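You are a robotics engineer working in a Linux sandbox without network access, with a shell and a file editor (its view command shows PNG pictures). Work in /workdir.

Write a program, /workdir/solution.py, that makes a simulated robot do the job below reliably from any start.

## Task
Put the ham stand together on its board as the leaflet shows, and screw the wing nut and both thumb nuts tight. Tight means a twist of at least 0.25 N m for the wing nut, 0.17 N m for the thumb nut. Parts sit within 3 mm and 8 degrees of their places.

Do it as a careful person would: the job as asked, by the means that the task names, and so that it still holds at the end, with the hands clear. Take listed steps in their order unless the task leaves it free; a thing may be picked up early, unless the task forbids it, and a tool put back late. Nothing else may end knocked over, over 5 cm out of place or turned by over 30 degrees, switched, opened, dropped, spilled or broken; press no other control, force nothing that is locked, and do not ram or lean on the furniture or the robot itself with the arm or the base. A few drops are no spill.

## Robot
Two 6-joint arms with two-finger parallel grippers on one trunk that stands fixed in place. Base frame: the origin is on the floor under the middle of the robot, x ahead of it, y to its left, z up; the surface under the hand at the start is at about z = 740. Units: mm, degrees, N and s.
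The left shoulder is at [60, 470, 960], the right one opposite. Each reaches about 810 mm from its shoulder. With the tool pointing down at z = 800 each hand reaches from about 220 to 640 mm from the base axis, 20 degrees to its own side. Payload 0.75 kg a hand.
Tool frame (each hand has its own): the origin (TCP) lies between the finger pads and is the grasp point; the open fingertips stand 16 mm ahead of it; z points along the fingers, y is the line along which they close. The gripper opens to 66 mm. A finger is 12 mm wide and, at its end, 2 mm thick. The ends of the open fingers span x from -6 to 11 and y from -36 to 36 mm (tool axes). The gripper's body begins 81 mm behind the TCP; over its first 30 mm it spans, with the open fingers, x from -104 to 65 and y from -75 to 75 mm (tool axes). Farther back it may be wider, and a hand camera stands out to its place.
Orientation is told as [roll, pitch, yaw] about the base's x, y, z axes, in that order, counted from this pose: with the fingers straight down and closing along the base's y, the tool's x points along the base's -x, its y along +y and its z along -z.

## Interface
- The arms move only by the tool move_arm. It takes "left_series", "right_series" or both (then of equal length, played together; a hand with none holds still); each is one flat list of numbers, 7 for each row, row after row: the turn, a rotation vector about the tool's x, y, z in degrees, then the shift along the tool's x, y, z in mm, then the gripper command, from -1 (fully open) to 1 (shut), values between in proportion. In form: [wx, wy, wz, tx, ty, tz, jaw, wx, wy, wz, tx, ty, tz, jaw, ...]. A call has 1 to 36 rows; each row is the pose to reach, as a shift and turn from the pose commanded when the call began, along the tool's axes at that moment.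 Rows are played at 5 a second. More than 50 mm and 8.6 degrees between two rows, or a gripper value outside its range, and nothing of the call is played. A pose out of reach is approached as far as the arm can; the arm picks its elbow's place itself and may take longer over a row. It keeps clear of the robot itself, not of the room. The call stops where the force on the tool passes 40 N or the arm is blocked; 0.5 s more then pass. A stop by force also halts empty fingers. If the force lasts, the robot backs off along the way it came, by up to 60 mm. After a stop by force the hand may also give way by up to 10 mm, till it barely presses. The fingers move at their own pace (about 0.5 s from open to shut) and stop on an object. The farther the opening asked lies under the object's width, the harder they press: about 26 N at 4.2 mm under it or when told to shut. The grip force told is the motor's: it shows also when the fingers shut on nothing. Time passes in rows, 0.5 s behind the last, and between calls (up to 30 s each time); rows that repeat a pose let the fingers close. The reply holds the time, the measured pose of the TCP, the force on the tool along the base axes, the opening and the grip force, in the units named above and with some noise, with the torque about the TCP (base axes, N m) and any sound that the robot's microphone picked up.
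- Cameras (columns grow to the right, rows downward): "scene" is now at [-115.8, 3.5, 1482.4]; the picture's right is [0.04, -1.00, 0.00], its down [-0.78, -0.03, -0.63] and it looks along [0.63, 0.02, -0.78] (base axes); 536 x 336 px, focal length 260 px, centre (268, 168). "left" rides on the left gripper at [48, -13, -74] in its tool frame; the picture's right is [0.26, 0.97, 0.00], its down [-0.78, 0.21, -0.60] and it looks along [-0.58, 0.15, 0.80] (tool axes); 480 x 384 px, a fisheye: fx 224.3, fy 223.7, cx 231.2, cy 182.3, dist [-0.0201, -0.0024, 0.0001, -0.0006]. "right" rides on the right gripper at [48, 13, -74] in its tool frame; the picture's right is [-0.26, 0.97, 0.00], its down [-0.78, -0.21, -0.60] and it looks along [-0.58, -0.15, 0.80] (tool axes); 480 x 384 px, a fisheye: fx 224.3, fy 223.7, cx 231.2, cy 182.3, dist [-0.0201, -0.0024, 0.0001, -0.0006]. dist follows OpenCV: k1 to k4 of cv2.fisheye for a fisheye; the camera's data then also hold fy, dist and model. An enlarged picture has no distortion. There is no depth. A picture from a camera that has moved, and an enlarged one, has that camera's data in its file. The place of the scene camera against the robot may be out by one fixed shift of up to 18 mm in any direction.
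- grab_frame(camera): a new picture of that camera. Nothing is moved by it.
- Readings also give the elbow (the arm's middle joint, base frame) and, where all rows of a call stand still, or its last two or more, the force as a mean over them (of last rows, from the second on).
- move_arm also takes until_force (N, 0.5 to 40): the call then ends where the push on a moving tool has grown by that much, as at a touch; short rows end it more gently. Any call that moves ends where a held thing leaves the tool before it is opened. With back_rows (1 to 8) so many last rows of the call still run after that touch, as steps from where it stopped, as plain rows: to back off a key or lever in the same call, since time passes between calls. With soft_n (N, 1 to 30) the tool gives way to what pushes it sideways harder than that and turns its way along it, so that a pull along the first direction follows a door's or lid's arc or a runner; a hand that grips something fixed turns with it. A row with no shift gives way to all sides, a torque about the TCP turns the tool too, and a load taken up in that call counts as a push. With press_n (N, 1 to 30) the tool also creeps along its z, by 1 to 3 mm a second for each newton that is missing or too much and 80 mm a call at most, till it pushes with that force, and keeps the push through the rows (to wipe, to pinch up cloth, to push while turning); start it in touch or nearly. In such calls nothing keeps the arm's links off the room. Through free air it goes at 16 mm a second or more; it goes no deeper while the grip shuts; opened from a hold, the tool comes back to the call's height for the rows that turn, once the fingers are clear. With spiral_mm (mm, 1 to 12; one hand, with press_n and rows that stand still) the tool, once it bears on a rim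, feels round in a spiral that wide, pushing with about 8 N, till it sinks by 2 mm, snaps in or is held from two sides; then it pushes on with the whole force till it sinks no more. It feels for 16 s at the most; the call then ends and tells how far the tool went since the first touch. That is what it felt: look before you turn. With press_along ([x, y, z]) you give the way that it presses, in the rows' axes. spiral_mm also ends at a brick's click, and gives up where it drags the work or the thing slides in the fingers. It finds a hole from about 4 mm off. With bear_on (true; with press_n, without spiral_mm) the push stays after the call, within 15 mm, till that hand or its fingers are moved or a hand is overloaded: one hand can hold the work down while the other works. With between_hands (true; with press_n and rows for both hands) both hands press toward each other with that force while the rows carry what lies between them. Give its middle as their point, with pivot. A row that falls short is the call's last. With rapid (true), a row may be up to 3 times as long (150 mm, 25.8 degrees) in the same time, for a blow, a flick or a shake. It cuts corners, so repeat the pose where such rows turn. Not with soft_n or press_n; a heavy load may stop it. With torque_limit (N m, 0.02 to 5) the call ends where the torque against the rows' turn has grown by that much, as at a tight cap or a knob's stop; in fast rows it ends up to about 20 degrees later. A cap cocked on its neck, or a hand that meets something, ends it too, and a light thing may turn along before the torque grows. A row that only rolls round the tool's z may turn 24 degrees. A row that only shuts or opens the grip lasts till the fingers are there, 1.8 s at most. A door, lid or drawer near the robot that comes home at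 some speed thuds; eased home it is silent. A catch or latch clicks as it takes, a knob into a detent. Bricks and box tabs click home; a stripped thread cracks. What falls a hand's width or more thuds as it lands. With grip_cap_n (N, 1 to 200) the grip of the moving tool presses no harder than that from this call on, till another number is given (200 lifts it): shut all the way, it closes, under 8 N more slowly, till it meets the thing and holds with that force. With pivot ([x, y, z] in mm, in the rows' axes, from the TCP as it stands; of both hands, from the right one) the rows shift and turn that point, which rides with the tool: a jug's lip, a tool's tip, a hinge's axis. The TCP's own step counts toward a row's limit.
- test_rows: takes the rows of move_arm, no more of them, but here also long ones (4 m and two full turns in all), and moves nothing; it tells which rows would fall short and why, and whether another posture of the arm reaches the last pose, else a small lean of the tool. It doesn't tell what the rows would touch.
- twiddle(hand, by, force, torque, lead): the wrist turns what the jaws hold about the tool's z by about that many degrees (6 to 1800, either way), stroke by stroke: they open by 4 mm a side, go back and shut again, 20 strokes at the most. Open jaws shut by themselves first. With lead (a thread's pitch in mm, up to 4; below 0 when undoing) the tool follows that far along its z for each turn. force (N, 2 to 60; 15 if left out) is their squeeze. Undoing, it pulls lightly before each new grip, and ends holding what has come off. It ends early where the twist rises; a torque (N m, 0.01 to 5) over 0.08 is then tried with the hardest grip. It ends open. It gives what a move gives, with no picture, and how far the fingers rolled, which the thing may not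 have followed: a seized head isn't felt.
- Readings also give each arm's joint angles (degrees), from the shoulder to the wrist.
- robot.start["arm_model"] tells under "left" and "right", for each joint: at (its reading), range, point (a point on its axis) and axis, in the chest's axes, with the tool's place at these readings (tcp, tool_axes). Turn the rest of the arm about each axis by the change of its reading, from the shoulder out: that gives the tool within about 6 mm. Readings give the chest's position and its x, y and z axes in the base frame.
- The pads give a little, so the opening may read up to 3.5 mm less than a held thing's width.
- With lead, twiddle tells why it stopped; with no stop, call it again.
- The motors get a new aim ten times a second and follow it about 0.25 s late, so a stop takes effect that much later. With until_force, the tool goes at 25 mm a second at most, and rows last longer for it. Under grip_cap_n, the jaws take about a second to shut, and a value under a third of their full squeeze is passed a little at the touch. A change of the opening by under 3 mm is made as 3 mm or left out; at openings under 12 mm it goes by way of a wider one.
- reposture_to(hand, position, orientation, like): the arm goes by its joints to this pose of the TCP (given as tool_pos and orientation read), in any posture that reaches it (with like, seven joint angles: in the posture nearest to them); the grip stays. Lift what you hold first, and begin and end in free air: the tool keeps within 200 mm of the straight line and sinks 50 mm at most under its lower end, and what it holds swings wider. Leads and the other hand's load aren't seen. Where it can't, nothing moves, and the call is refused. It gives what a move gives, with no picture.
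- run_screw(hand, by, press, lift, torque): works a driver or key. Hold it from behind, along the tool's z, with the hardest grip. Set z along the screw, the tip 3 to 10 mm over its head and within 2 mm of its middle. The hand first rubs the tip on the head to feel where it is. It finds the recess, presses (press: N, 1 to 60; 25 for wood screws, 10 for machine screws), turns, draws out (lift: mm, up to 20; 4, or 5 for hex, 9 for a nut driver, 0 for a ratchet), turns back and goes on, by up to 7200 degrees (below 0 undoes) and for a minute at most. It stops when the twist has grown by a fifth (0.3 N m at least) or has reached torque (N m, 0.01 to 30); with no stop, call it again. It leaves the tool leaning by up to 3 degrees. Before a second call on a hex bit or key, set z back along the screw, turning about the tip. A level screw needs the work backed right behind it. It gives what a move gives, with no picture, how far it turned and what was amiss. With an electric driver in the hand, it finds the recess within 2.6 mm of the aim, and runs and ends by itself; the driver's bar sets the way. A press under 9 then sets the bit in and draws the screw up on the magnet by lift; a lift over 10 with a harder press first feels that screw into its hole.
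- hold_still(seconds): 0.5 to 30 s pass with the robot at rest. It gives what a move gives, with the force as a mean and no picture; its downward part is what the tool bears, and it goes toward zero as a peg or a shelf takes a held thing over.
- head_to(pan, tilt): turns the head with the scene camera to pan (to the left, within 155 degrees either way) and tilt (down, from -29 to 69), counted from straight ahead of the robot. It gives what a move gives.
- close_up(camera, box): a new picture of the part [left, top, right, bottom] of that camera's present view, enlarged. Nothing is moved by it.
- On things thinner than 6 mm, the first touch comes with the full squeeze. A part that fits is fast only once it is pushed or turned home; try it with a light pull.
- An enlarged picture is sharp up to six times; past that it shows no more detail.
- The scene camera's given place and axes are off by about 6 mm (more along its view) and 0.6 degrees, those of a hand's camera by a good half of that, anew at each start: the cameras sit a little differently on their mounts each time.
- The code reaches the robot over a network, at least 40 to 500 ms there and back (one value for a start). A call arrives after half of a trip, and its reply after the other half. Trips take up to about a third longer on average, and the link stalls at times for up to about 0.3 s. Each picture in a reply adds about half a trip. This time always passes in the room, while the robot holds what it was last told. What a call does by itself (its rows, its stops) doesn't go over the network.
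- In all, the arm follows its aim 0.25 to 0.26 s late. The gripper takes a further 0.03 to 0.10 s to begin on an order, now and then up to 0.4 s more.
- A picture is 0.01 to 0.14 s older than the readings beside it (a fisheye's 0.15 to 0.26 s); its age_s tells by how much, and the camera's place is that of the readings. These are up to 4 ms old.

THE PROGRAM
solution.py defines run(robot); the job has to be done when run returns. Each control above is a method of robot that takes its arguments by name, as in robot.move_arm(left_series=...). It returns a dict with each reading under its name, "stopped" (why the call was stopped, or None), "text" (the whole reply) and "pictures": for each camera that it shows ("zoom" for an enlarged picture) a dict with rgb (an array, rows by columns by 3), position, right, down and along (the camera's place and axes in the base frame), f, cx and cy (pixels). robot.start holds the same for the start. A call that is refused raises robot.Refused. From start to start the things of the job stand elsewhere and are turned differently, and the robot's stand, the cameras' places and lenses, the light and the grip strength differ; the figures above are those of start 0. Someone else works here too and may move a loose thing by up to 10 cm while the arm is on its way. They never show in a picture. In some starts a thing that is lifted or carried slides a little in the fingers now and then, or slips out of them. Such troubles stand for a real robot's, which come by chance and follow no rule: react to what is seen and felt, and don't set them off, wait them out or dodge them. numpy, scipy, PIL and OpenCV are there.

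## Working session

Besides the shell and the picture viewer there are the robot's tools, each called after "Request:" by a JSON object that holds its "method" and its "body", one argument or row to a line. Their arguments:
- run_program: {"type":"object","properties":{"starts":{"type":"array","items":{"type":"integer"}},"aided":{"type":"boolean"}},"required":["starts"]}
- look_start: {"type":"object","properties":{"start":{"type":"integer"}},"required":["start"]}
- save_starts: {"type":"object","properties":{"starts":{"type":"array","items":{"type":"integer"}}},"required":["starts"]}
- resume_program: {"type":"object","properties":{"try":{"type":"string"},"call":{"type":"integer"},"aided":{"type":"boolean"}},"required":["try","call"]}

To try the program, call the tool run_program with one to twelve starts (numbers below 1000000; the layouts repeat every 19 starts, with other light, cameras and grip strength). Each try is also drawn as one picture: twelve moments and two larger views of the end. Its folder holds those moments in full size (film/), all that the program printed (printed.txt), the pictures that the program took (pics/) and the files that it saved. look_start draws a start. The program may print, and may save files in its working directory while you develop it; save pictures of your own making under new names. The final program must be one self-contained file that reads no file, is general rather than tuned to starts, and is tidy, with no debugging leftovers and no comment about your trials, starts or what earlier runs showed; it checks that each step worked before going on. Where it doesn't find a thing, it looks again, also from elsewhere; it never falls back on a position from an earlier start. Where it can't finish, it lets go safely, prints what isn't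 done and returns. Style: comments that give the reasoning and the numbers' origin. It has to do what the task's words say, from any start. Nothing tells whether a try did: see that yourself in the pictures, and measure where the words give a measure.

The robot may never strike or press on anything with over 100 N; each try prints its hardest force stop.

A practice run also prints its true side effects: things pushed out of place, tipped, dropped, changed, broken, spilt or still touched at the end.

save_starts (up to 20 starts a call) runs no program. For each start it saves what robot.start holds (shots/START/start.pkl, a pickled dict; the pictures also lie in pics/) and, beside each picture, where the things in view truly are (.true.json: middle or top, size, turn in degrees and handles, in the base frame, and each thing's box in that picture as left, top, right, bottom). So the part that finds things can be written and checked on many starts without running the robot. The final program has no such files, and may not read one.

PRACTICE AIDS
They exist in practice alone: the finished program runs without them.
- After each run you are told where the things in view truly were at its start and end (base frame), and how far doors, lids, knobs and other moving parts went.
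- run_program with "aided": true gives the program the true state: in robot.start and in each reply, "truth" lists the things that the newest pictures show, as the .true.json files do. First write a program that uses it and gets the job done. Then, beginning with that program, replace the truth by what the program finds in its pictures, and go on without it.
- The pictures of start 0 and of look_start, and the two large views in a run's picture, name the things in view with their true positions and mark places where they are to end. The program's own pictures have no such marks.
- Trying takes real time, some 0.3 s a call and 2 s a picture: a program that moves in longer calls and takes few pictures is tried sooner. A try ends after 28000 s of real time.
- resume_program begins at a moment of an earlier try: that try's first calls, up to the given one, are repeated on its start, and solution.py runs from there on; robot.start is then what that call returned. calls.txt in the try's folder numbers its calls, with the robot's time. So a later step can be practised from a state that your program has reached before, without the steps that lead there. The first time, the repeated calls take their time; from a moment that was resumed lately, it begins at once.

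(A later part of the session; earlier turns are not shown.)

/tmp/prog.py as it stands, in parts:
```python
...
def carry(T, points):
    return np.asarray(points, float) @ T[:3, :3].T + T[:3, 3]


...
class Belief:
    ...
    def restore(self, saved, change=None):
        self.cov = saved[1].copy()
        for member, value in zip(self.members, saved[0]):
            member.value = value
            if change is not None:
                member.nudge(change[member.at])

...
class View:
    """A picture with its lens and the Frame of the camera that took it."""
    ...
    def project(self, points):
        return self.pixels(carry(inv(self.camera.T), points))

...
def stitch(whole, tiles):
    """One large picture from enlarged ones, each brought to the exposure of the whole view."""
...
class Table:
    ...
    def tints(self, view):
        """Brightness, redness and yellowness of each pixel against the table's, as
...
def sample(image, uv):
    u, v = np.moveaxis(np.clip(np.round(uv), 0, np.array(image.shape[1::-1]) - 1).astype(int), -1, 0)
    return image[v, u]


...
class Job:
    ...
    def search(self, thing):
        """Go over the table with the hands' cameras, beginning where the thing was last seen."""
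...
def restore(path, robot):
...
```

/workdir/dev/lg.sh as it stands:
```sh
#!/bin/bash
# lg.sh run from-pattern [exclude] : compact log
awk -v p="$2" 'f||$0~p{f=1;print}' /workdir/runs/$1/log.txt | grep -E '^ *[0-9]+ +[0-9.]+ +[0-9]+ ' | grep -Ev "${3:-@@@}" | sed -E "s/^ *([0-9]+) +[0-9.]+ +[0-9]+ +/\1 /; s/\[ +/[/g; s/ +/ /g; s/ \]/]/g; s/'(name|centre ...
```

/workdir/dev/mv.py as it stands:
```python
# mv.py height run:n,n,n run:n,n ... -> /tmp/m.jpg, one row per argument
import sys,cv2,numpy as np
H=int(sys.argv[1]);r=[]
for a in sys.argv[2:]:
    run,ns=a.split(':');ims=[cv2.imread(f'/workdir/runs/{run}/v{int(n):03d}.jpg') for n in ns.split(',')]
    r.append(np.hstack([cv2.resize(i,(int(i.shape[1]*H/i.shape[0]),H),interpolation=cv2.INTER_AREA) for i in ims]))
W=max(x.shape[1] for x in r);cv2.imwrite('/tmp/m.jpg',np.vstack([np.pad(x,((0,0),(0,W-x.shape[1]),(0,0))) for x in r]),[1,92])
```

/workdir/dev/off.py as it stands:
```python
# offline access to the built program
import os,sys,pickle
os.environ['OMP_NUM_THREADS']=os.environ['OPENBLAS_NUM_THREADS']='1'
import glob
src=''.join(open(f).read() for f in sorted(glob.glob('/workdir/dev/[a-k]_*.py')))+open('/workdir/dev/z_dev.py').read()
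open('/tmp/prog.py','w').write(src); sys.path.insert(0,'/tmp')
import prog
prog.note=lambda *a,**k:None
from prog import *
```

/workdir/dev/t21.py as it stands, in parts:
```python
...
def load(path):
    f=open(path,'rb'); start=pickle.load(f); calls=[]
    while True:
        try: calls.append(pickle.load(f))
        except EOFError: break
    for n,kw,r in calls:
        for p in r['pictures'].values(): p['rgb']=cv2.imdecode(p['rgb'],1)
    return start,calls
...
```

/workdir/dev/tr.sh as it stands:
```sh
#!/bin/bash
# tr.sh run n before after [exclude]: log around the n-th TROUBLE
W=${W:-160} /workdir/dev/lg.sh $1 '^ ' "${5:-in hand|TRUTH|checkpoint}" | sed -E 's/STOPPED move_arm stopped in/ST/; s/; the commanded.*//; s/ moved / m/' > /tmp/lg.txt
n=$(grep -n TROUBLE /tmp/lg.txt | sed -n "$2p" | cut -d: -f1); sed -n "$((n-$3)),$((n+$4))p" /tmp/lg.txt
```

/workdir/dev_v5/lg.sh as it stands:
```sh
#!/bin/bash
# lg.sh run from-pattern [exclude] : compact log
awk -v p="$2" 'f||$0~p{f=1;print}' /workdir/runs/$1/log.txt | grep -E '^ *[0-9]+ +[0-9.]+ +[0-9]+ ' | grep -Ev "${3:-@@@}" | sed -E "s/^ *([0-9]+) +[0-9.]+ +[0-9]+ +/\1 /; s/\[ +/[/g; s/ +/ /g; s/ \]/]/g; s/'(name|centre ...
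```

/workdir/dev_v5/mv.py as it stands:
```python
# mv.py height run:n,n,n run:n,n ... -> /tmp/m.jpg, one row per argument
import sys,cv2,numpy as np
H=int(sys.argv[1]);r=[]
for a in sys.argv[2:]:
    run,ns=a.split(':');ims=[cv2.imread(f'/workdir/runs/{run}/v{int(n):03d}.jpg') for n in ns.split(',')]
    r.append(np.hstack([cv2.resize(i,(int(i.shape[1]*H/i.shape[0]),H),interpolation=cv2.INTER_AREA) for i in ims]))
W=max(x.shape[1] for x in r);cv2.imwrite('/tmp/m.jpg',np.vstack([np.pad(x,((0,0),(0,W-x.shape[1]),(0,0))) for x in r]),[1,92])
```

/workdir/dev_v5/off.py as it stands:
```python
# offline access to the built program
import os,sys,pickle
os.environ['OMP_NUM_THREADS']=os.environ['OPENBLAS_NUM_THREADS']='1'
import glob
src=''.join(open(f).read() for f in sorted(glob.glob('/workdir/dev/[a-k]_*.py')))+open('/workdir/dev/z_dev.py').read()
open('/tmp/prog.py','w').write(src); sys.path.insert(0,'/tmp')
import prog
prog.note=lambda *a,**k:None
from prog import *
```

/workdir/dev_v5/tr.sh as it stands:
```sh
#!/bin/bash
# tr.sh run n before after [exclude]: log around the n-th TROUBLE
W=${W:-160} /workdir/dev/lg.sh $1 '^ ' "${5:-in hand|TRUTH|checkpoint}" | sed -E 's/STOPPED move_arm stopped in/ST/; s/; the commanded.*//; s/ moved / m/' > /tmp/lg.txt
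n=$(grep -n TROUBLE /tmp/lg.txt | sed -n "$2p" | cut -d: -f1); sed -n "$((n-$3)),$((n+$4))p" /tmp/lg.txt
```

```bash
cd /workdir; W=170 dev/lg.sh 033_start88 'fitted arm' 'checkpoint|TRUTH' | head -50; grep -E "find|wing nut" runs/033_start88/log.txt | head -20 | cut -c1-150
```

```text
222 fitted arm [0.74 1.06 1.8] [0.42 0.04 0.34]
224 v146 left 0.26 wing nut:32:0.26 moved [1.25 0.39]
224 v147 left 0.61 wing nut:33:0.61 moved [15.96 9.98]
224 TROUBLE no hand can take the wing nut to its place []
227 travel left [250. 560. 1100.] via 0 18
236 v148 scene 0.89 board:276:0.89 moved [0.41 0.23]
237 v149 scene 1.00 tray:61:1.00 moved [0.45 0.18]
238 v150 scene 1.00 tray:48:1.00 moved [0.42 0.17]
239 v151 scene 0.75 yoke:165:0.75 moved [1.02 0.76]
240 v152 scene 0.91 clamp bar:106:0.91 moved [0.25 0.31]
241 v153 scene 0.25 wing nut:55:0.25 moved [0.85 0.66]
241 v154 scene 0.55 wing nut:54:0.55 moved [16.19 9.04]
242 v155 scene 0.88 thumb nut:51:0.88 moved [0.17 0.04]
243 v156 scene 0.95 thumb nut:50:0.95 moved [0.21 0.01]
244 v157 scene 0.91 board:131:0.91 dish:74:0.94 upright:133:0.86 arm:239:0.93 moved [0.18 0.07]
244 v158 scene 0.94 arm:239:0.94 moved [0.13 0.12]
245 v159 left 0.00 moved [0. 0.]
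245 v160 left 0.00 moved [0. 0.]
245 TROUBLE no hand can take the wing nut to its place []
255 v161 scene 0.89 board:276:0.89 moved [0.06 0.02]
256 v162 scene 1.00 tray:62:1.00 moved [0.25 0.08]
257 v163 scene 1.00 tray:49:1.00 moved [0.17 0.04]
258 v164 scene 0.75 yoke:165:0.75 moved [0.28 0.24]
259 v165 scene 0.90 clamp bar:106:0.90 moved [0.21 0.05]
260 v166 scene 0.60 wing nut:55:0.60 moved [0.17 1.26]
260 v167 scene 0.62 wing nut:54:0.62 moved [7.33 5.44]
261 v168 scene 0.89 thumb nut:51:0.89 moved [0.16 0.04]
262 v169 scene 0.95 thumb nut:50:0.95 moved [0.1 0.01]
263 v170 scene 0.92 board:132:0.92 dish:73:0.94 upright:133:0.86 arm:239:0.95 moved [0.1 0.03]
263 v171 scene 0.95 arm:239:0.95 moved [0.09 0.06]
264 v172 left 0.00 moved [0. 0.]
264 v173 left 0.00 moved [0. 0.]
264 TROUBLE no hand can take the wing nut to its place []
266 v174 scene 0.89 board:185:0.94 cradle:247:0.83 dish:120:0.94 moved [0.17 0.02]
266 v175 scene 0.83 cradle:247:0.83 moved [0.05 0.03]
266 report cradle 0.83 [-0.36 0.17 -0.01] 0.17
267 v176 scene 0.90 board:258:0.94 cradle:182:0.83 dish:152:0.92 upright:88:0.83 arm:134:0.94 moved [0.16 0.01]
267 v177 scene 0.93 dish:152:0.93 moved [0.05 0.06]
267 report dish 0.93 [0.34 2.04 -0.03] 0.64
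268 v178 scene 0.92 board:154:0.92 dish:76:0.93 upright:133:0.86 arm:239:0.94 moved [0.1 0.02]
268 v179 scene 0.86 upright:134:0.86 moved [0.06 0.01]
268 report upright 0.86 [-0.79 1.23 -0.02] 0.63
269 v180 scene 0.93 board:132:0.91 dish:73:0.95 upright:133:0.89 arm:239:0.94 moved [0.04 0.02]
269 v181 scene 0.94 arm:239:0.94 moved [0.05 0.03]
269 report arm 0.94 [-0.04 1.51 0.23] 0.96
269 end 269 calls 383.80 s 717 real
  11   12.0    28     find board 0.90
  11   12.0    31     find tray 0.98
  11   12.0    35     find tray 0.94
  11   12.0    44     find upright 0.78
  11   12.0    53     find arm 0.95
  11   12.0    55     find dish 0.62
  11   12.0    68     find cradle 0.81
  11   12.0    85     find yoke 0.79
  11   12.0    95     find clamp bar 0.86
  11   12.0   128     find wing nut 0.69
  11   12.0   128     found wing nut True [687. 215. 740.]
  11   12.0   132     find thumb nut 0.93
  11   12.0   137     find thumb nut 0.91
 224  365.1   664       v146 left 0.26 wing nut:32:0.26 moved [1.25 0.39]
 224  365.1   665       v147 left 0.61 wing nut:33:0.61 moved [15.96  9.98]
 224  365.1   665   TROUBLE no hand can take the wing nut to its place []
 241  376.3   681       v153 scene 0.25 wing nut:55:0.25 moved [0.85 0.66]
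 241  376.3   681       v154 scene 0.55 wing nut:54:0.55 moved [16.19  9.04]
 245  376.3   692   TROUBLE no hand can take the wing nut to its place []
 260  383.8   703       v166 scene 0.60 wing nut:55:0.60 moved [0.17 1.26]
```

```bash
cd /workdir; python3 dev/mv.py 400 033_start71:73,76,79,82; cp /tmp/m.jpg /tmp/m1.jpg; W=190 dev/lg.sh 033_start71 '^ *226 ' 'travel|checkpoint|in hand|TRUTH (board|hip)' | awk '/fetch upright/{exit} {print}' | tail -12; grep -E "report|TRUTH drip" runs/033_start71/log.txt | cut -c1-150 | tail -12;  W=190 dev/lg.sh 033_start90 'fetch dish' 'travel|checkpoint|in hand|TRUTH (board|hip)| v[0-9]' | awk '/fetch upright/{exit} {print}'
```

```text
238 v118 scene 0.90 board:365:0.90 moved [0.11 0.06]
239 v119 scene 1.00 tray:69:1.00 moved [0.35 0.07]
240 v120 scene 0.99 tray:72:0.99 moved [0.27 0.19]
241 v121 scene 0.97 upright:236:0.97 moved [0.15 0.05]
242 v122 scene 0.98 arm:259:0.98 moved [0.15 0.02]
243 v123 scene 0.89 yoke:203:0.89 moved [0.13 0.04]
244 v124 scene 0.94 clamp bar:122:0.94 moved [0.24 0.13]
245 v125 scene 0.79 wing nut:81:0.79 moved [0.03 0.18]
246 v126 scene 0.94 thumb nut:58:0.94 moved [0.26 0.02]
247 v127 scene 0.93 thumb nut:59:0.93 moved [0.3 0.03]
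248 v128 scene 0.89 board:256:0.94 cradle:163:0.81 dish:194:0.88 moved [0.11 0.03]
248 v129 scene 0.89 dish:194:0.89 moved [0.37 0.17]
 606 1078.8  1691   TRUTH drip dish [-14.4   0.4  43. ] -79.00 {'tilt': 8, 'foot_top_z': [768.0, 798.0]}
 638 1140.7  1800   TRUTH drip dish [-14.4   0.4  43. ] -79.00 {'tilt': 8, 'foot_top_z': [768.0, 798.0]}
 739 1363.7  2208   TRUTH drip dish [-14.4   0.4  43. ] -79.00 {'tilt': 8, 'foot_top_z': [768.0, 798.0]}
 770 1426.6  2304   TRUTH drip dish [-14.4   0.4  43. ] -79.00 {'tilt': 8, 'foot_top_z': [768.0, 798.0]}
 871 1649.8  2707   TRUTH drip dish [-13.6   1.   43. ] -79.00 {'tilt': 8, 'foot_top_z': [768.0, 798.0]}
 883 1669.1  2732   TRUTH drip dish [-13.6   1.   43. ] -79.00 {'tilt': 8, 'foot_top_z': [768.0, 798.0]}
 885 1676.4  2738   report cradle 0.82 [-0.52  0.45  0.01] 0.27
 886 1676.4  2740   report dish 0.64 [-2.45 -1.43  0.21] 1.71
 887 1676.4  2741   report upright 0.94 [ 0.3  -0.87  0.1 ] 0.16
 888 1676.4  2743   report arm 0.98 [ 0.27 -0.58  0.17] 0.52
 889 1676.4  2744   report yoke 0.82 [ 0.19 -0.29  0.16] 2.26
 890 1676.4  2746   report clamp bar 0.92 [0.4  0.05 0.08] 0.44
171 fetch dish left lean 24 w 58 cost 3.90 [463. 232. 746.] to [409. -57. 770.]
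174 arrive left [-0.1 -0.8 2.8] 0.32 2.40
176 arrive left [2.4 -0.1 1.3] 0.25 2.80
177 arrive left [-0.8 1.2 -1.4] 0.25 3.40
178 arrive left [-1.5 -2.1 0.9] 0.52 2.40
180 arrive left [1.9 0.2 1.1] 0.13 3.80
181 arrive left [-0.6 0.4 -1.2] 0.29 3.10
182 grasp dish miss [-0.21 -0.81 -1.37] 0.19
183 width 57.00 of 58 21.00
188 line up dish [-0.97 2.62 16.46] miss 5.01 doubt 1.34
189 arrive left [2.1 0.6 -1.7] 0.40 2.70
190 arrive left [-0.4 0.9 -1.8] 0.43 1.70
191 arrive left [-1.1 -0.2 -2.6] 0.13 1.40
192 arrive left [0.1 -1.2 2.7] 0.47 2.80
194 line up dish [-1.18 -1.12 5.42] miss 1.87 doubt 1.32
195 arrive left [1. 0.3 0.] 0.08 1.90
196 arrive left [-0.3 -0.2 1.6] 0.24 2.60
198 line up dish [-0.51 0.04 4.94] miss 0.84 doubt 1.30
199 entered dish [-0.69 -0.98 1.18] of 6.50 5.10
202 touch 3.87 -0.22 9.70
204 down dish [-1.74 -1.24 1.07] [-0.34 0.23 -0.26] 9.70
209 fitted dish [-0.71 -1.62 1.54] [-0.18 -0.02 -0.26]
210 TRUTH drip dish [-10.6 -1.9 40.] -63.00 {0, [770, 790]}
```

View /tmp/m1.jpg

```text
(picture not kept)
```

```bash
cd /workdir; grep -hE "find|found|search" runs/033_start70/log.txt | grep -E "nut" | cut -c1-110; dev/tr.sh 033_start70 1 5 3 | cut -c1-130; dev/tr.sh 033_start70 2 8 22 | grep -v "tray\|travel" | cut -c1-130; echo ---86;  grep -hE "find|found|search" runs/033_start86/log.txt | grep -E "wing" | cut -c1-110; dev/tr.sh 033_start86 1 4 26 | grep -E "wing|TROU" | cut -c1-130; echo ---90; dev/tr.sh 033_start90 1 4 30 | grep -E "arm|TROU|fetch|find" | cut -c1-130;  dev/tr.sh 033_start90 2 6 26 | grep -E "arm|TROU|fetch|find" | cut -c1-130
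```

```text
  11   11.4   115     find wing nut 0.68
  11   11.4   115     found wing nut True [450. 316. 746.]
  11   11.4   120     find thumb nut 0.93
  11   11.4   120     found thumb nut True [ 364. -497.  746.]
  11   11.4   124     find thumb nut 0.81
  11   11.4   124     found thumb nut True [ 279. -274.  740.]
 666 1249.8  2100     find thumb nut 0.90
 666 1249.8  2100     found thumb nut True [424. 271. 746.]
630 v282 left 0.91 board:32:0.92 arm:104:0.93 wing nut:54:0.81 yoke:131:0.89 clamp bar:132:0.94 thumb nut:177:0.93 m[0.88 0.22]
630 v283 left 0.93 thumb nut:177:0.93 m[0.22 0.04]
630 tight thumb nut True 5.84 [0.04 0.09 1.93] yoke -4.63
631 travel left [348. 300. 841.] via 2 18
634 v284 left 0.96 thumb nut:237:0.96 m[1.87 0.2]
634 TROUBLE no hand can take the thumb nut to its place []
637 travel left [250. 560. 1100.] via 0 18
646 v285 scene 0.85 board:265:0.85 m[0.48 0.21]
647 v286 scene 0.99 tray:61:0.99 m[0.42 0.17]
649 v288 scene 0.88 thumb nut:56:0.88 m[2.06 0.09]
650 v289 scene 0.87 board:10:0.85 arm:86:0.82 wing nut:71:0.85 yoke:69:0.91 clamp bar:117:0.87 thumb nut:75:0.93 m[0.34 0.09]
650 v290 scene 0.93 thumb nut:75:0.93 m[0.1 0.08]
650 fetch thumb nut left lean 12 w 24 cost 4.20 [371. 224. 747.] to [355. 270. 746.]
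652 v291 left 0.02 thumb nut:293:0.02 m[0.27 0.04]
652 v292 left 0.03 thumb nut:236:0.03 m[9.68 0.36]
652 TROUBLE the thumb nut is out of sight ['fetch', 'take', 'close_in', 'behold']
664 v293 scene 0.85 board:272:0.85 m[0.24 0.09]
666 find thumb nut 0.90
666 found thumb nut True [424. 271. 746.]
667 v296 scene 0.87 board:10:0.75 arm:87:0.81 wing nut:71:0.85 yoke:69:0.93 clamp bar:118:0.87 thumb nut:75:0.94 m[0.17 0.07]
667 v297 scene 0.94 thumb nut:75:0.94 m[0.08 0.06]
667 fetch thumb nut left lean 0 w 24 cost 2.60 [424. 271. 746.] to [270. 37. 1003.]
669 v298 left 0.98 thumb nut:293:0.98 m[1.93 0.03]
670 arrive left [0.1 -0.2 0.7] 0.18 2.70
671 v299 left 0.99 thumb nut:310:0.99 m[0.54 0.04]
672 arrive left [-0.3 0.1 1.3] 0.33 3.30
673 v300 left 0.98 thumb nut:309:0.98 m[0.24 0.03]
673 grasp thumb nut miss [-0.04 -0.16 1.08] 0.38
674 width 23.80 of 24 32.70
676 v301 left 0.97 thumb nut:169:0.97 m[0.44 0.46]
680 v302 left 0.86 board:65:0.77 dish:47:0.94 arm:97:0.91 wing nut:49:0.84 yoke:138:0.83 clamp bar:121:0.89 m[0.85 0.03]
680 v303 scene 0.88 board:44:0.75 dish:42:0.94 upright:71:0.99 arm:205:0.93 wing nut:88:0.82 yoke:116:0.85 clamp bar:69:0.78 m[0.1
680 v304 left+scene 0.98 thumb nut:100:0.99 thumb nut:31:0.95 m[0.88 0.49]
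---86
  11   12.4   135     find wing nut 0.65
  11   12.4   135     found wing nut True [672. 205. 740.]
 272  427.0   772     find wing nut 0.73
 272  427.0   772     found wing nut True [435. 364. 746.]
253 v168 left 0.16 wing nut:189:0.16 m[5.22 1.09]
253 v169 left 0.36 wing nut:204:0.36 m[8.84 24.72]
253 TROUBLE no hand can take the wing nut to its place []
270 v175 scene 0.20 wing nut:69:0.20 m[0.44 0.04]
270 v176 scene 0.35 wing nut:68:0.35 m[9.85 2.87]
272 find wing nut 0.73
272 found wing nut True [435. 364. 746.]
273 fetch wing nut left lean 0 w 17 cost 4.00 [435. 364. 746.] to [320. 178. 929.]
275 v181 left 0.84 wing nut:353:0.84 m[1.82 2.9]
277 v182 left 0.82 wing nut:378:0.82 m[0.28 0.17]
281 v183 left 0.82 wing nut:381:0.82 m[0.44 0.09]
281 grasp wing nut miss [0.9 -0.37 -0.66] 0.28
284 v184 left 0.81 wing nut:180:0.81 m[0.11 0.32]
---90
98 TROUBLE stopped in row 7 (left hand): the held thing left the tool
115 v36 scene 0.97 arm:187:0.97 m[0.33 0.06]
121 find cradle 0.65
121 fetch cradle left lean 0 w 44 cost 5.30 [295. 18. 740.] to [495. 77. 770.]
297 v156 left 0.82 arm:170:0.82 m[0.93 0.52]
297 TROUBLE no hand can take the arm to its place []
314 v160 scene 0.97 arm:187:0.97 m[0.15 0.08]
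320 fetch arm left lean 0 w 40 cost 3.00 [368. 318. 746.] to [310. 60. 740.]
322 v168 left 0.98 arm:197:0.98 m[1.1 0.18]
324 v169 left 0.98 arm:192:0.98 m[0.55 0.08]
326 v170 left 0.95 arm:167:0.95 m[0.96 0.12]
326 grasp arm miss [-0.48 -0.5 -0.78] 0.18
329 v171 left 0.93 arm:158:0.93 m[0.46 0.69]
331 v172 left 0.93 arm:160:0.93 m[0.06 0.07]
```

```bash
cd /workdir; cat > dev/t30.py <<'EOF'
import re,glob,collections,numpy as np,sys
np.set_printoptions(precision=1,suppress=True)
for key in ('fitted','report'):
  H=collections.defaultdict(list)
  for f in sum([glob.glob(f'/workdir/runs/{r}_start*/log.txt') for r in sys.argv[1:]],[]):
    if 'start71' in f and ('032' in f or '033' in f): continue
    for l in open(f):
        m=re.search(key+r' ([a-z ]+?) ([\d.]+ )?\[(.*?)\] \[?(.*?)\]?$',l)
        if m:
            p=np.array(m[3].split(),float); r=np.array(m[4].split(),float)
            H[m[1]].append((np.hypot(*p[:2]),p[2],np.hypot(*r[:2]) if len(r)==3 else r[0],float(m[2] or 0)))
  for n,h in H.items():
    h=np.array(h); print(key,f'{n:10s}',len(h),'xy',np.percentile(h[:,0],[50,90,100]),'z',np.percentile(h[:,1],[0,50,90,100]),'tilt',np.percentile(h[:,2],[50,100]),'sup',np.percentile(h[:,3],[0,50])*100)
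EOF
python3 dev/t30.py 032 033; grep -h "find wing\|find thumb\|find dish" runs/03[23]_start*/log.txt | awk '{print $5,$NF}' | sort | awk '{a[$1]=a[$1]" "$2} END{for(k in a)print k,a[k]}'
```

```text
fitted cradle     22 xy [0.8 1.2 1.7] z [-0.8  0.   0.4  0.8] tilt [0.4 0.8] sup [0. 0.]
fitted dish       22 xy [1.  1.7 1.8] z [0.7 1.2 1.5 1.6] tilt [0.3 1.3] sup [0. 0.]
fitted upright    22 xy [0.7 1.2 1.7] z [-0.   0.6  1.3  1.5] tilt [0.1 0.5] sup [0. 0.]
fitted arm        22 xy [0.7 1.6 4.5] z [1.2 1.4 1.8 3.1] tilt [0.3 0.6] sup [0. 0.]
fitted wing nut   20 xy [0.3 0.5 0.7] z [6.6 7.5 7.7 7.8] tilt [1.5 2.7] sup [0. 0.]
fitted yoke       20 xy [0.5 1.2 1.4] z [-0.7  0.1  0.8  0.9] tilt [0.3 0.8] sup [0. 0.]
fitted clamp bar  19 xy [0.9 1.1 1.2] z [-0.7 -0.2  0.1  0.5] tilt [0.7 1.6] sup [0. 0.]
fitted thumb nut  38 xy [0.3 0.6 0.8] z [5.1 5.7 6.  7. ] tilt [1.6 3.4] sup [0. 0.]
report cradle     22 xy [0.7 1.  1.2] z [-0.1 -0.   0.   0.1] tilt [0.2 0.6] sup [76. 82.]
report dish       22 xy [1.7 2.2 2.4] z [-0.1  0.1  0.1  0.2] tilt [0.4 0.6] sup [87. 91.]
report upright    22 xy [0.9 1.4 1.8] z [-0.1  0.   0.1  0.7] tilt [0.5 0.9] sup [82.  90.5]
report arm        22 xy [0.8 1.4 1.6] z [0.1 0.2 0.3 0.4] tilt [0.4 1.2] sup [85.  93.5]
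report yoke       20 xy [0.4 0.8 0.9] z [-0.   0.1  0.2  0.3] tilt [2.  3.2] sup [79.  84.5]
report clamp bar  19 xy [0.5 0.8 1.1] z [-0.1  0.   0.1  0.1] tilt [0.7 1.5] sup [76. 87.]
dish  0.56 0.57 0.59 0.59 0.59 0.62 0.62 0.62 0.62 0.62 0.62 0.63 0.63 0.64 0.64 0.64 0.64 0.66 0.67 0.67 0.68 0.69 0.69 0.70 0.76
wing  0.56 0.65 0.66 0.66 0.68 0.69 0.69 0.69 0.70 0.71 0.73 0.73 0.73 0.74 0.75 0.75 0.76 0.77 0.77 0.77 0.78 0.79 0.80 0.81 0.81 0.82 0.84
thumb  0.00 0.00 0.00 0.35 0.35 0.37 0.73 0.76 0.80 0.80 0.81 0.81 0.81 0.83 0.85 0.87 0.88 0.88 0.88 0.89 0.89 0.89 0.89 0.90 0.90 0.91 0.92 0.93 0.93 0.93 0.93 0.93 0.93 0.93 0.94 0.94 0.94 0.94 0.94 0.94 0.94 0.94 0.94 0.95 0.95 0.95 0.96 0.96 0.97 0.97 0.97 0.97 0.99 0.99 1.00 1.00 1.00 1.00 1.00 1.00 1.00
```

```bash
cd /workdir; grep -H "fitted arm" runs/03[23]_start*/log.txt | sed -E 's/log.txt: *[0-9]+ +[0-9.]+ +[0-9]+//' | awk '{print}' | cut -c6-90 | sort -t'[' -k2 | awk 'NR<=3||NR>=21'; cat dev/t8.py; ls runs/033_start88/pics | head -12
```

```text
032_start71/   fitted arm [ 0.45 -0.25  0.66] [-0.28 -0.24  0.46]
032_start75/   fitted arm [-0.02  0.55  1.87] [ 0.23  0.14 -0.07]
033_start84/   fitted arm [-0.05  0.48  1.28] [ 0.26 -0.08 -0.2 ]
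033_start99/   fitted arm [0.79 0.7  1.19] [0.6  0.05 0.19]
033_start98/   fitted arm [1.44 0.73 1.2 ] [0.41 0.07 0.21]
032_start68/   fitted arm [1.45 0.88 1.47] [ 0.42  0.16 -0.26]
032_start74/   fitted arm [3.76 2.47 3.15] [0.45 0.18 0.23]
import json,pickle,sys,glob,time
for m in 'a_geom b_shapes c_vision d_table'.split(): exec(open(f'dev/{m}.py').read())
np.set_printoptions(precision=2,suppress=True,linewidth=160)
def survey_data(n): return pickle.load(open(glob.glob(f'runs/01[01]_start{n}/log.pkl')[0],'rb'))
truths={}
for n in range(19):
    for f in glob.glob(f'shots/{n}/**/*.true.json',recursive=True):
        for t in json.load(open(f))['things']: truths.setdefault(n,[]).append(t)
for n in map(int,sys.argv[1:]):
    pics,truth,*_=survey_data(n+19);DEBUG=[]
    b=Belief();P=stitch(pics[0],pics[1:]);cam=Frame(b,camera_pose(P),spread(12,12,.6,.6));v=View(P,cam);tb=Table(b);t0=time.time();out=[]
    tints=tb.tints(v)
    for th in tb.things:
        DEBUG.clear();ok=tb.find(v,th,tints)
        c=[t for t in truth+truths[n] if t['name'].endswith(th.name)]
        t=min(c,key=lambda t:norm(np.array(t['centre'][:2])-th.T[:2,3]))
        e=th.T[:2,3]-t['centre'][:2];off=e if th is tb.things[0] else off;e=e-off;dy=np.degrees(wrap(yaw_of(th.T)-t['yaw']*DEG,th.kind.period)) if th.kind.period else 0
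        wrong=[d[1] for d in DEBUG if norm(d[5][:2]-th.T[:2,3])>12]
        out.append(f"{th.name[:5]}:{max([d[1] for d in DEBUG]+[0]):.2f}/{max(wrong+[0]):.2f}"+(f'(t{tilt_of(th.T)/DEG:.0f})' if tilt_of(th.T)>.03 else '')+('' if ok and norm(e)<14 and abs(dy)<5 else f'!!{e}{dy:.0f}'))
    print(n,f'{time.time()-t0:.0f}s',*out,flush=True)
000_left.json
000_left.png
000_right.json
000_right.png
000_scene.json
000_scene.png
002_scene.json
002_scene.png
006_scene.json
006_scene.png
007_zoom.json
007_zoom.png
```

```bash
cd /workdir; W=200 dev/lg.sh 032_start74 'fetch arm' 'travel|checkpoint|in hand|arrive' | awk '/fetch wing/{exit} {print}' | tail -22 | cut -c1-170; ls runs/033_start88/pics | sed -n 12,30p | tr '\n' ' '; cat runs/033_start88/pics/007_zoom.json
```

```text
233 down arm [3.76 0.79 4.17] [0.38 0.41 0.1] 14.70
236 touch 17.00 9.95 9.60
237 v141 left 0.84 arm:101:0.84 moved [0.37 0.24]
237 v142 left 0.80 board:18:0.80 moved [0.67 0.08]
238 v143 scene 0.87 board:57:0.82 dish:41:0.55 upright:118:0.95 arm:186:0.91 moved [0.21 0.08]
238 down arm [4.47 1.71 4.17] [0.82 0.09 0.06] 9.60
241 touch 20.17 13.10 12.00
242 v144 left 0.81 arm:102:0.81 moved [0.22 0.65]
242 v145 left 0.62 board:18:0.62 moved [1.21 0.15]
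242 v146 left 0.74 board:18:0.74 moved [2.12 0.42]
243 v147 scene 0.93 board:58:0.84 dish:40:0.97 upright:118:0.97 arm:187:0.92 moved [1.88 0.27]
243 down arm [3.86 2.43 3.63] [1.23 0.06 -0.21] 12.00
247 v148 left 0.81 board:75:0.72 cradle:52:0.89 arm:172:0.83 moved [2.17 0.41]
247 v149 left 0.84 arm:170:0.84 moved [0.05 0.09]
248 v150 scene 0.94 board:63:0.86 dish:39:0.97 upright:123:0.97 arm:225:0.93 moved [0.16 0.11]
248 v151 scene 0.93 arm:225:0.93 moved [0.05 0.08]
248 fitted arm [3.76 2.47 3.15] [0.45 0.18 0.23]
249 TRUTH board [300, -35, 844] -91.00
249 TRUTH hip cradle [150. 0.6 49.] 0.00 {0, [770, 808]}
249 TRUTH drip dish [-10. 0.8 40.] -32.00 {0, [770, 790]}
249 TRUTH dark upright [-164. 1.1 106.] 0.00 {0, [770, 922]}
249 TRUTH stand arm [-149. 1.4 180.] 1.00 {0, [910, 930]}
007_zoom.png 008_zoom.json 008_zoom.png 009_zoom.json 009_zoom.png 010_zoom.json 010_zoom.png 011_zoom.json 011_zoom.png 012_zoom.json 012_zoom.png 016_zoom.json 016_zoom.png 018_zoom.json 018_zoom.png 020_zoom.json 020_zoom.png 021_zoom.json 021_zoom.png {"position": [-117.1, -0.0, 1480.8], "right": [0.0001, -1.0, 0.0], "down": [-0.7875, 0.0, -0.6163], "along": [0.6163, 0.0, -0.7875], "f": 741.1, "cx": 800.4, "cy": 238.6, "age_s": 0.051}
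```

```bash
cd /workdir/dev; cat > t31.py <<'EOF'
from off import *
import json
from PIL import Image
def pic(f):
    d=json.load(open(f)); d['rgb']=np.array(Image.open(f[:-4]+'png').convert('RGB')); return d
def survey(run):
    fs=sorted(glob.glob(f'/workdir/runs/{run}/pics/0*.json'))
    z=[f for f in fs if 'zoom' in f][:6]; w=[f for f in fs if 'scene' in f and f<z[0]][-1]
    return stitch(pic(w),[pic(f) for f in z])
if __name__=='__main__':
  np.set_printoptions(precision=2,suppress=True,linewidth=200)
  for d in sorted(glob.glob('/workdir/runs/03[23]_start*')):
    run=d.split('/')[-1]; job=restore(d+'/ck_s1.pkl',None); tb=job.table
    v=View(survey(run),job.eyes.camera); tints=tb.tints(v); out=[]
    for t in (tb.dish,):
        c=sample(tints,v.project(carry(t.T,t.kind.probes)))
        like=np.exp(-0.5*(((c-t.kind.tint)/t.kind.tint_spread)**2).sum(1))
        out+=[t.name,np.median(c,0),like]
    print(run,*out)
EOF
python3 t31.py
```

```text
032_start57 dish [-0.8   0.44  0.1 ] [0.05 0.   0.83 0.95 0.86 0.81]
032_start58 dish [-0.71  0.42  0.12] [0.01 0.03 0.52 0.73 0.68 0.93]
032_start66 dish [-0.84  0.44  0.12] [0.04 0.02 0.97 0.87 0.82 0.42]
032_start68 dish [-0.71  0.42  0.06] [0.04 0.01 0.97 0.85 0.72 0.9 ]
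032_start70 dish [-0.64  0.49  0.03] [0.   0.   0.42 0.4  0.46 0.47]
032_start71 dish [-0.74  0.39  0.04] [0.01 0.02 0.84 0.49 0.51 0.87]
032_start72 dish [-0.72  0.41  0.06] [0.02 0.07 0.96 0.89 0.82 0.94]
032_start73 dish [-0.83  0.45  0.14] [0.01 0.04 0.15 0.87 0.79 0.97]
032_start74 dish [-0.73  0.38  0.04] [0.   0.02 0.75 0.57 0.46 0.81]
032_start75 dish [-0.73  0.43  0.08] [0.   0.   0.41 0.54 0.57 0.75]
032_start78 dish [-0.77  0.42  0.14] [0.02 0.09 0.96 0.71 0.77 0.25]
032_start81 dish [-0.75  0.43  0.12] [0.01 0.05 0.51 0.82 0.84 0.96]
033_start70 dish [-0.64  0.49  0.03] [0.   0.   0.42 0.4  0.46 0.46]
033_start71 dish [-0.74  0.39  0.04] [0.01 0.02 0.83 0.52 0.5  0.86]
033_start75 dish [-0.73  0.43  0.08] [0.   0.   0.4  0.54 0.57 0.74]
033_start82 dish [-0.7   0.42  0.12] [0.   0.03 0.48 0.63 0.67 0.95]
033_start83 dish [-0.69  0.41  0.06] [0.02 0.03 0.98 0.83 0.77 0.92]
033_start84 dish [-0.73  0.41  0.08] [0.01 0.03 0.99 0.87 0.91 0.94]
033_start86 dish [-0.75  0.41  0.06] [0.02 0.03 0.98 0.69 0.58 0.91]
033_start88 dish [-0.69  0.41  0.11] [0.   0.08 0.72 0.83 0.54 0.81]
033_start90 dish [-0.8   0.41  0.08] [0.01 0.04 0.73 0.76 0.61 0.58]
033_start93 dish [-0.64  0.38  0.02] [0.   0.01 0.74 0.59 0.36 0.58]
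033_start98 dish [-0.74  0.41  0.07] [0.   0.03 0.92 0.77 0.67 0.87]
033_start99 dish [-0.8   0.44  0.13] [0.04 0.02 0.2  0.85 0.73 0.97]
```

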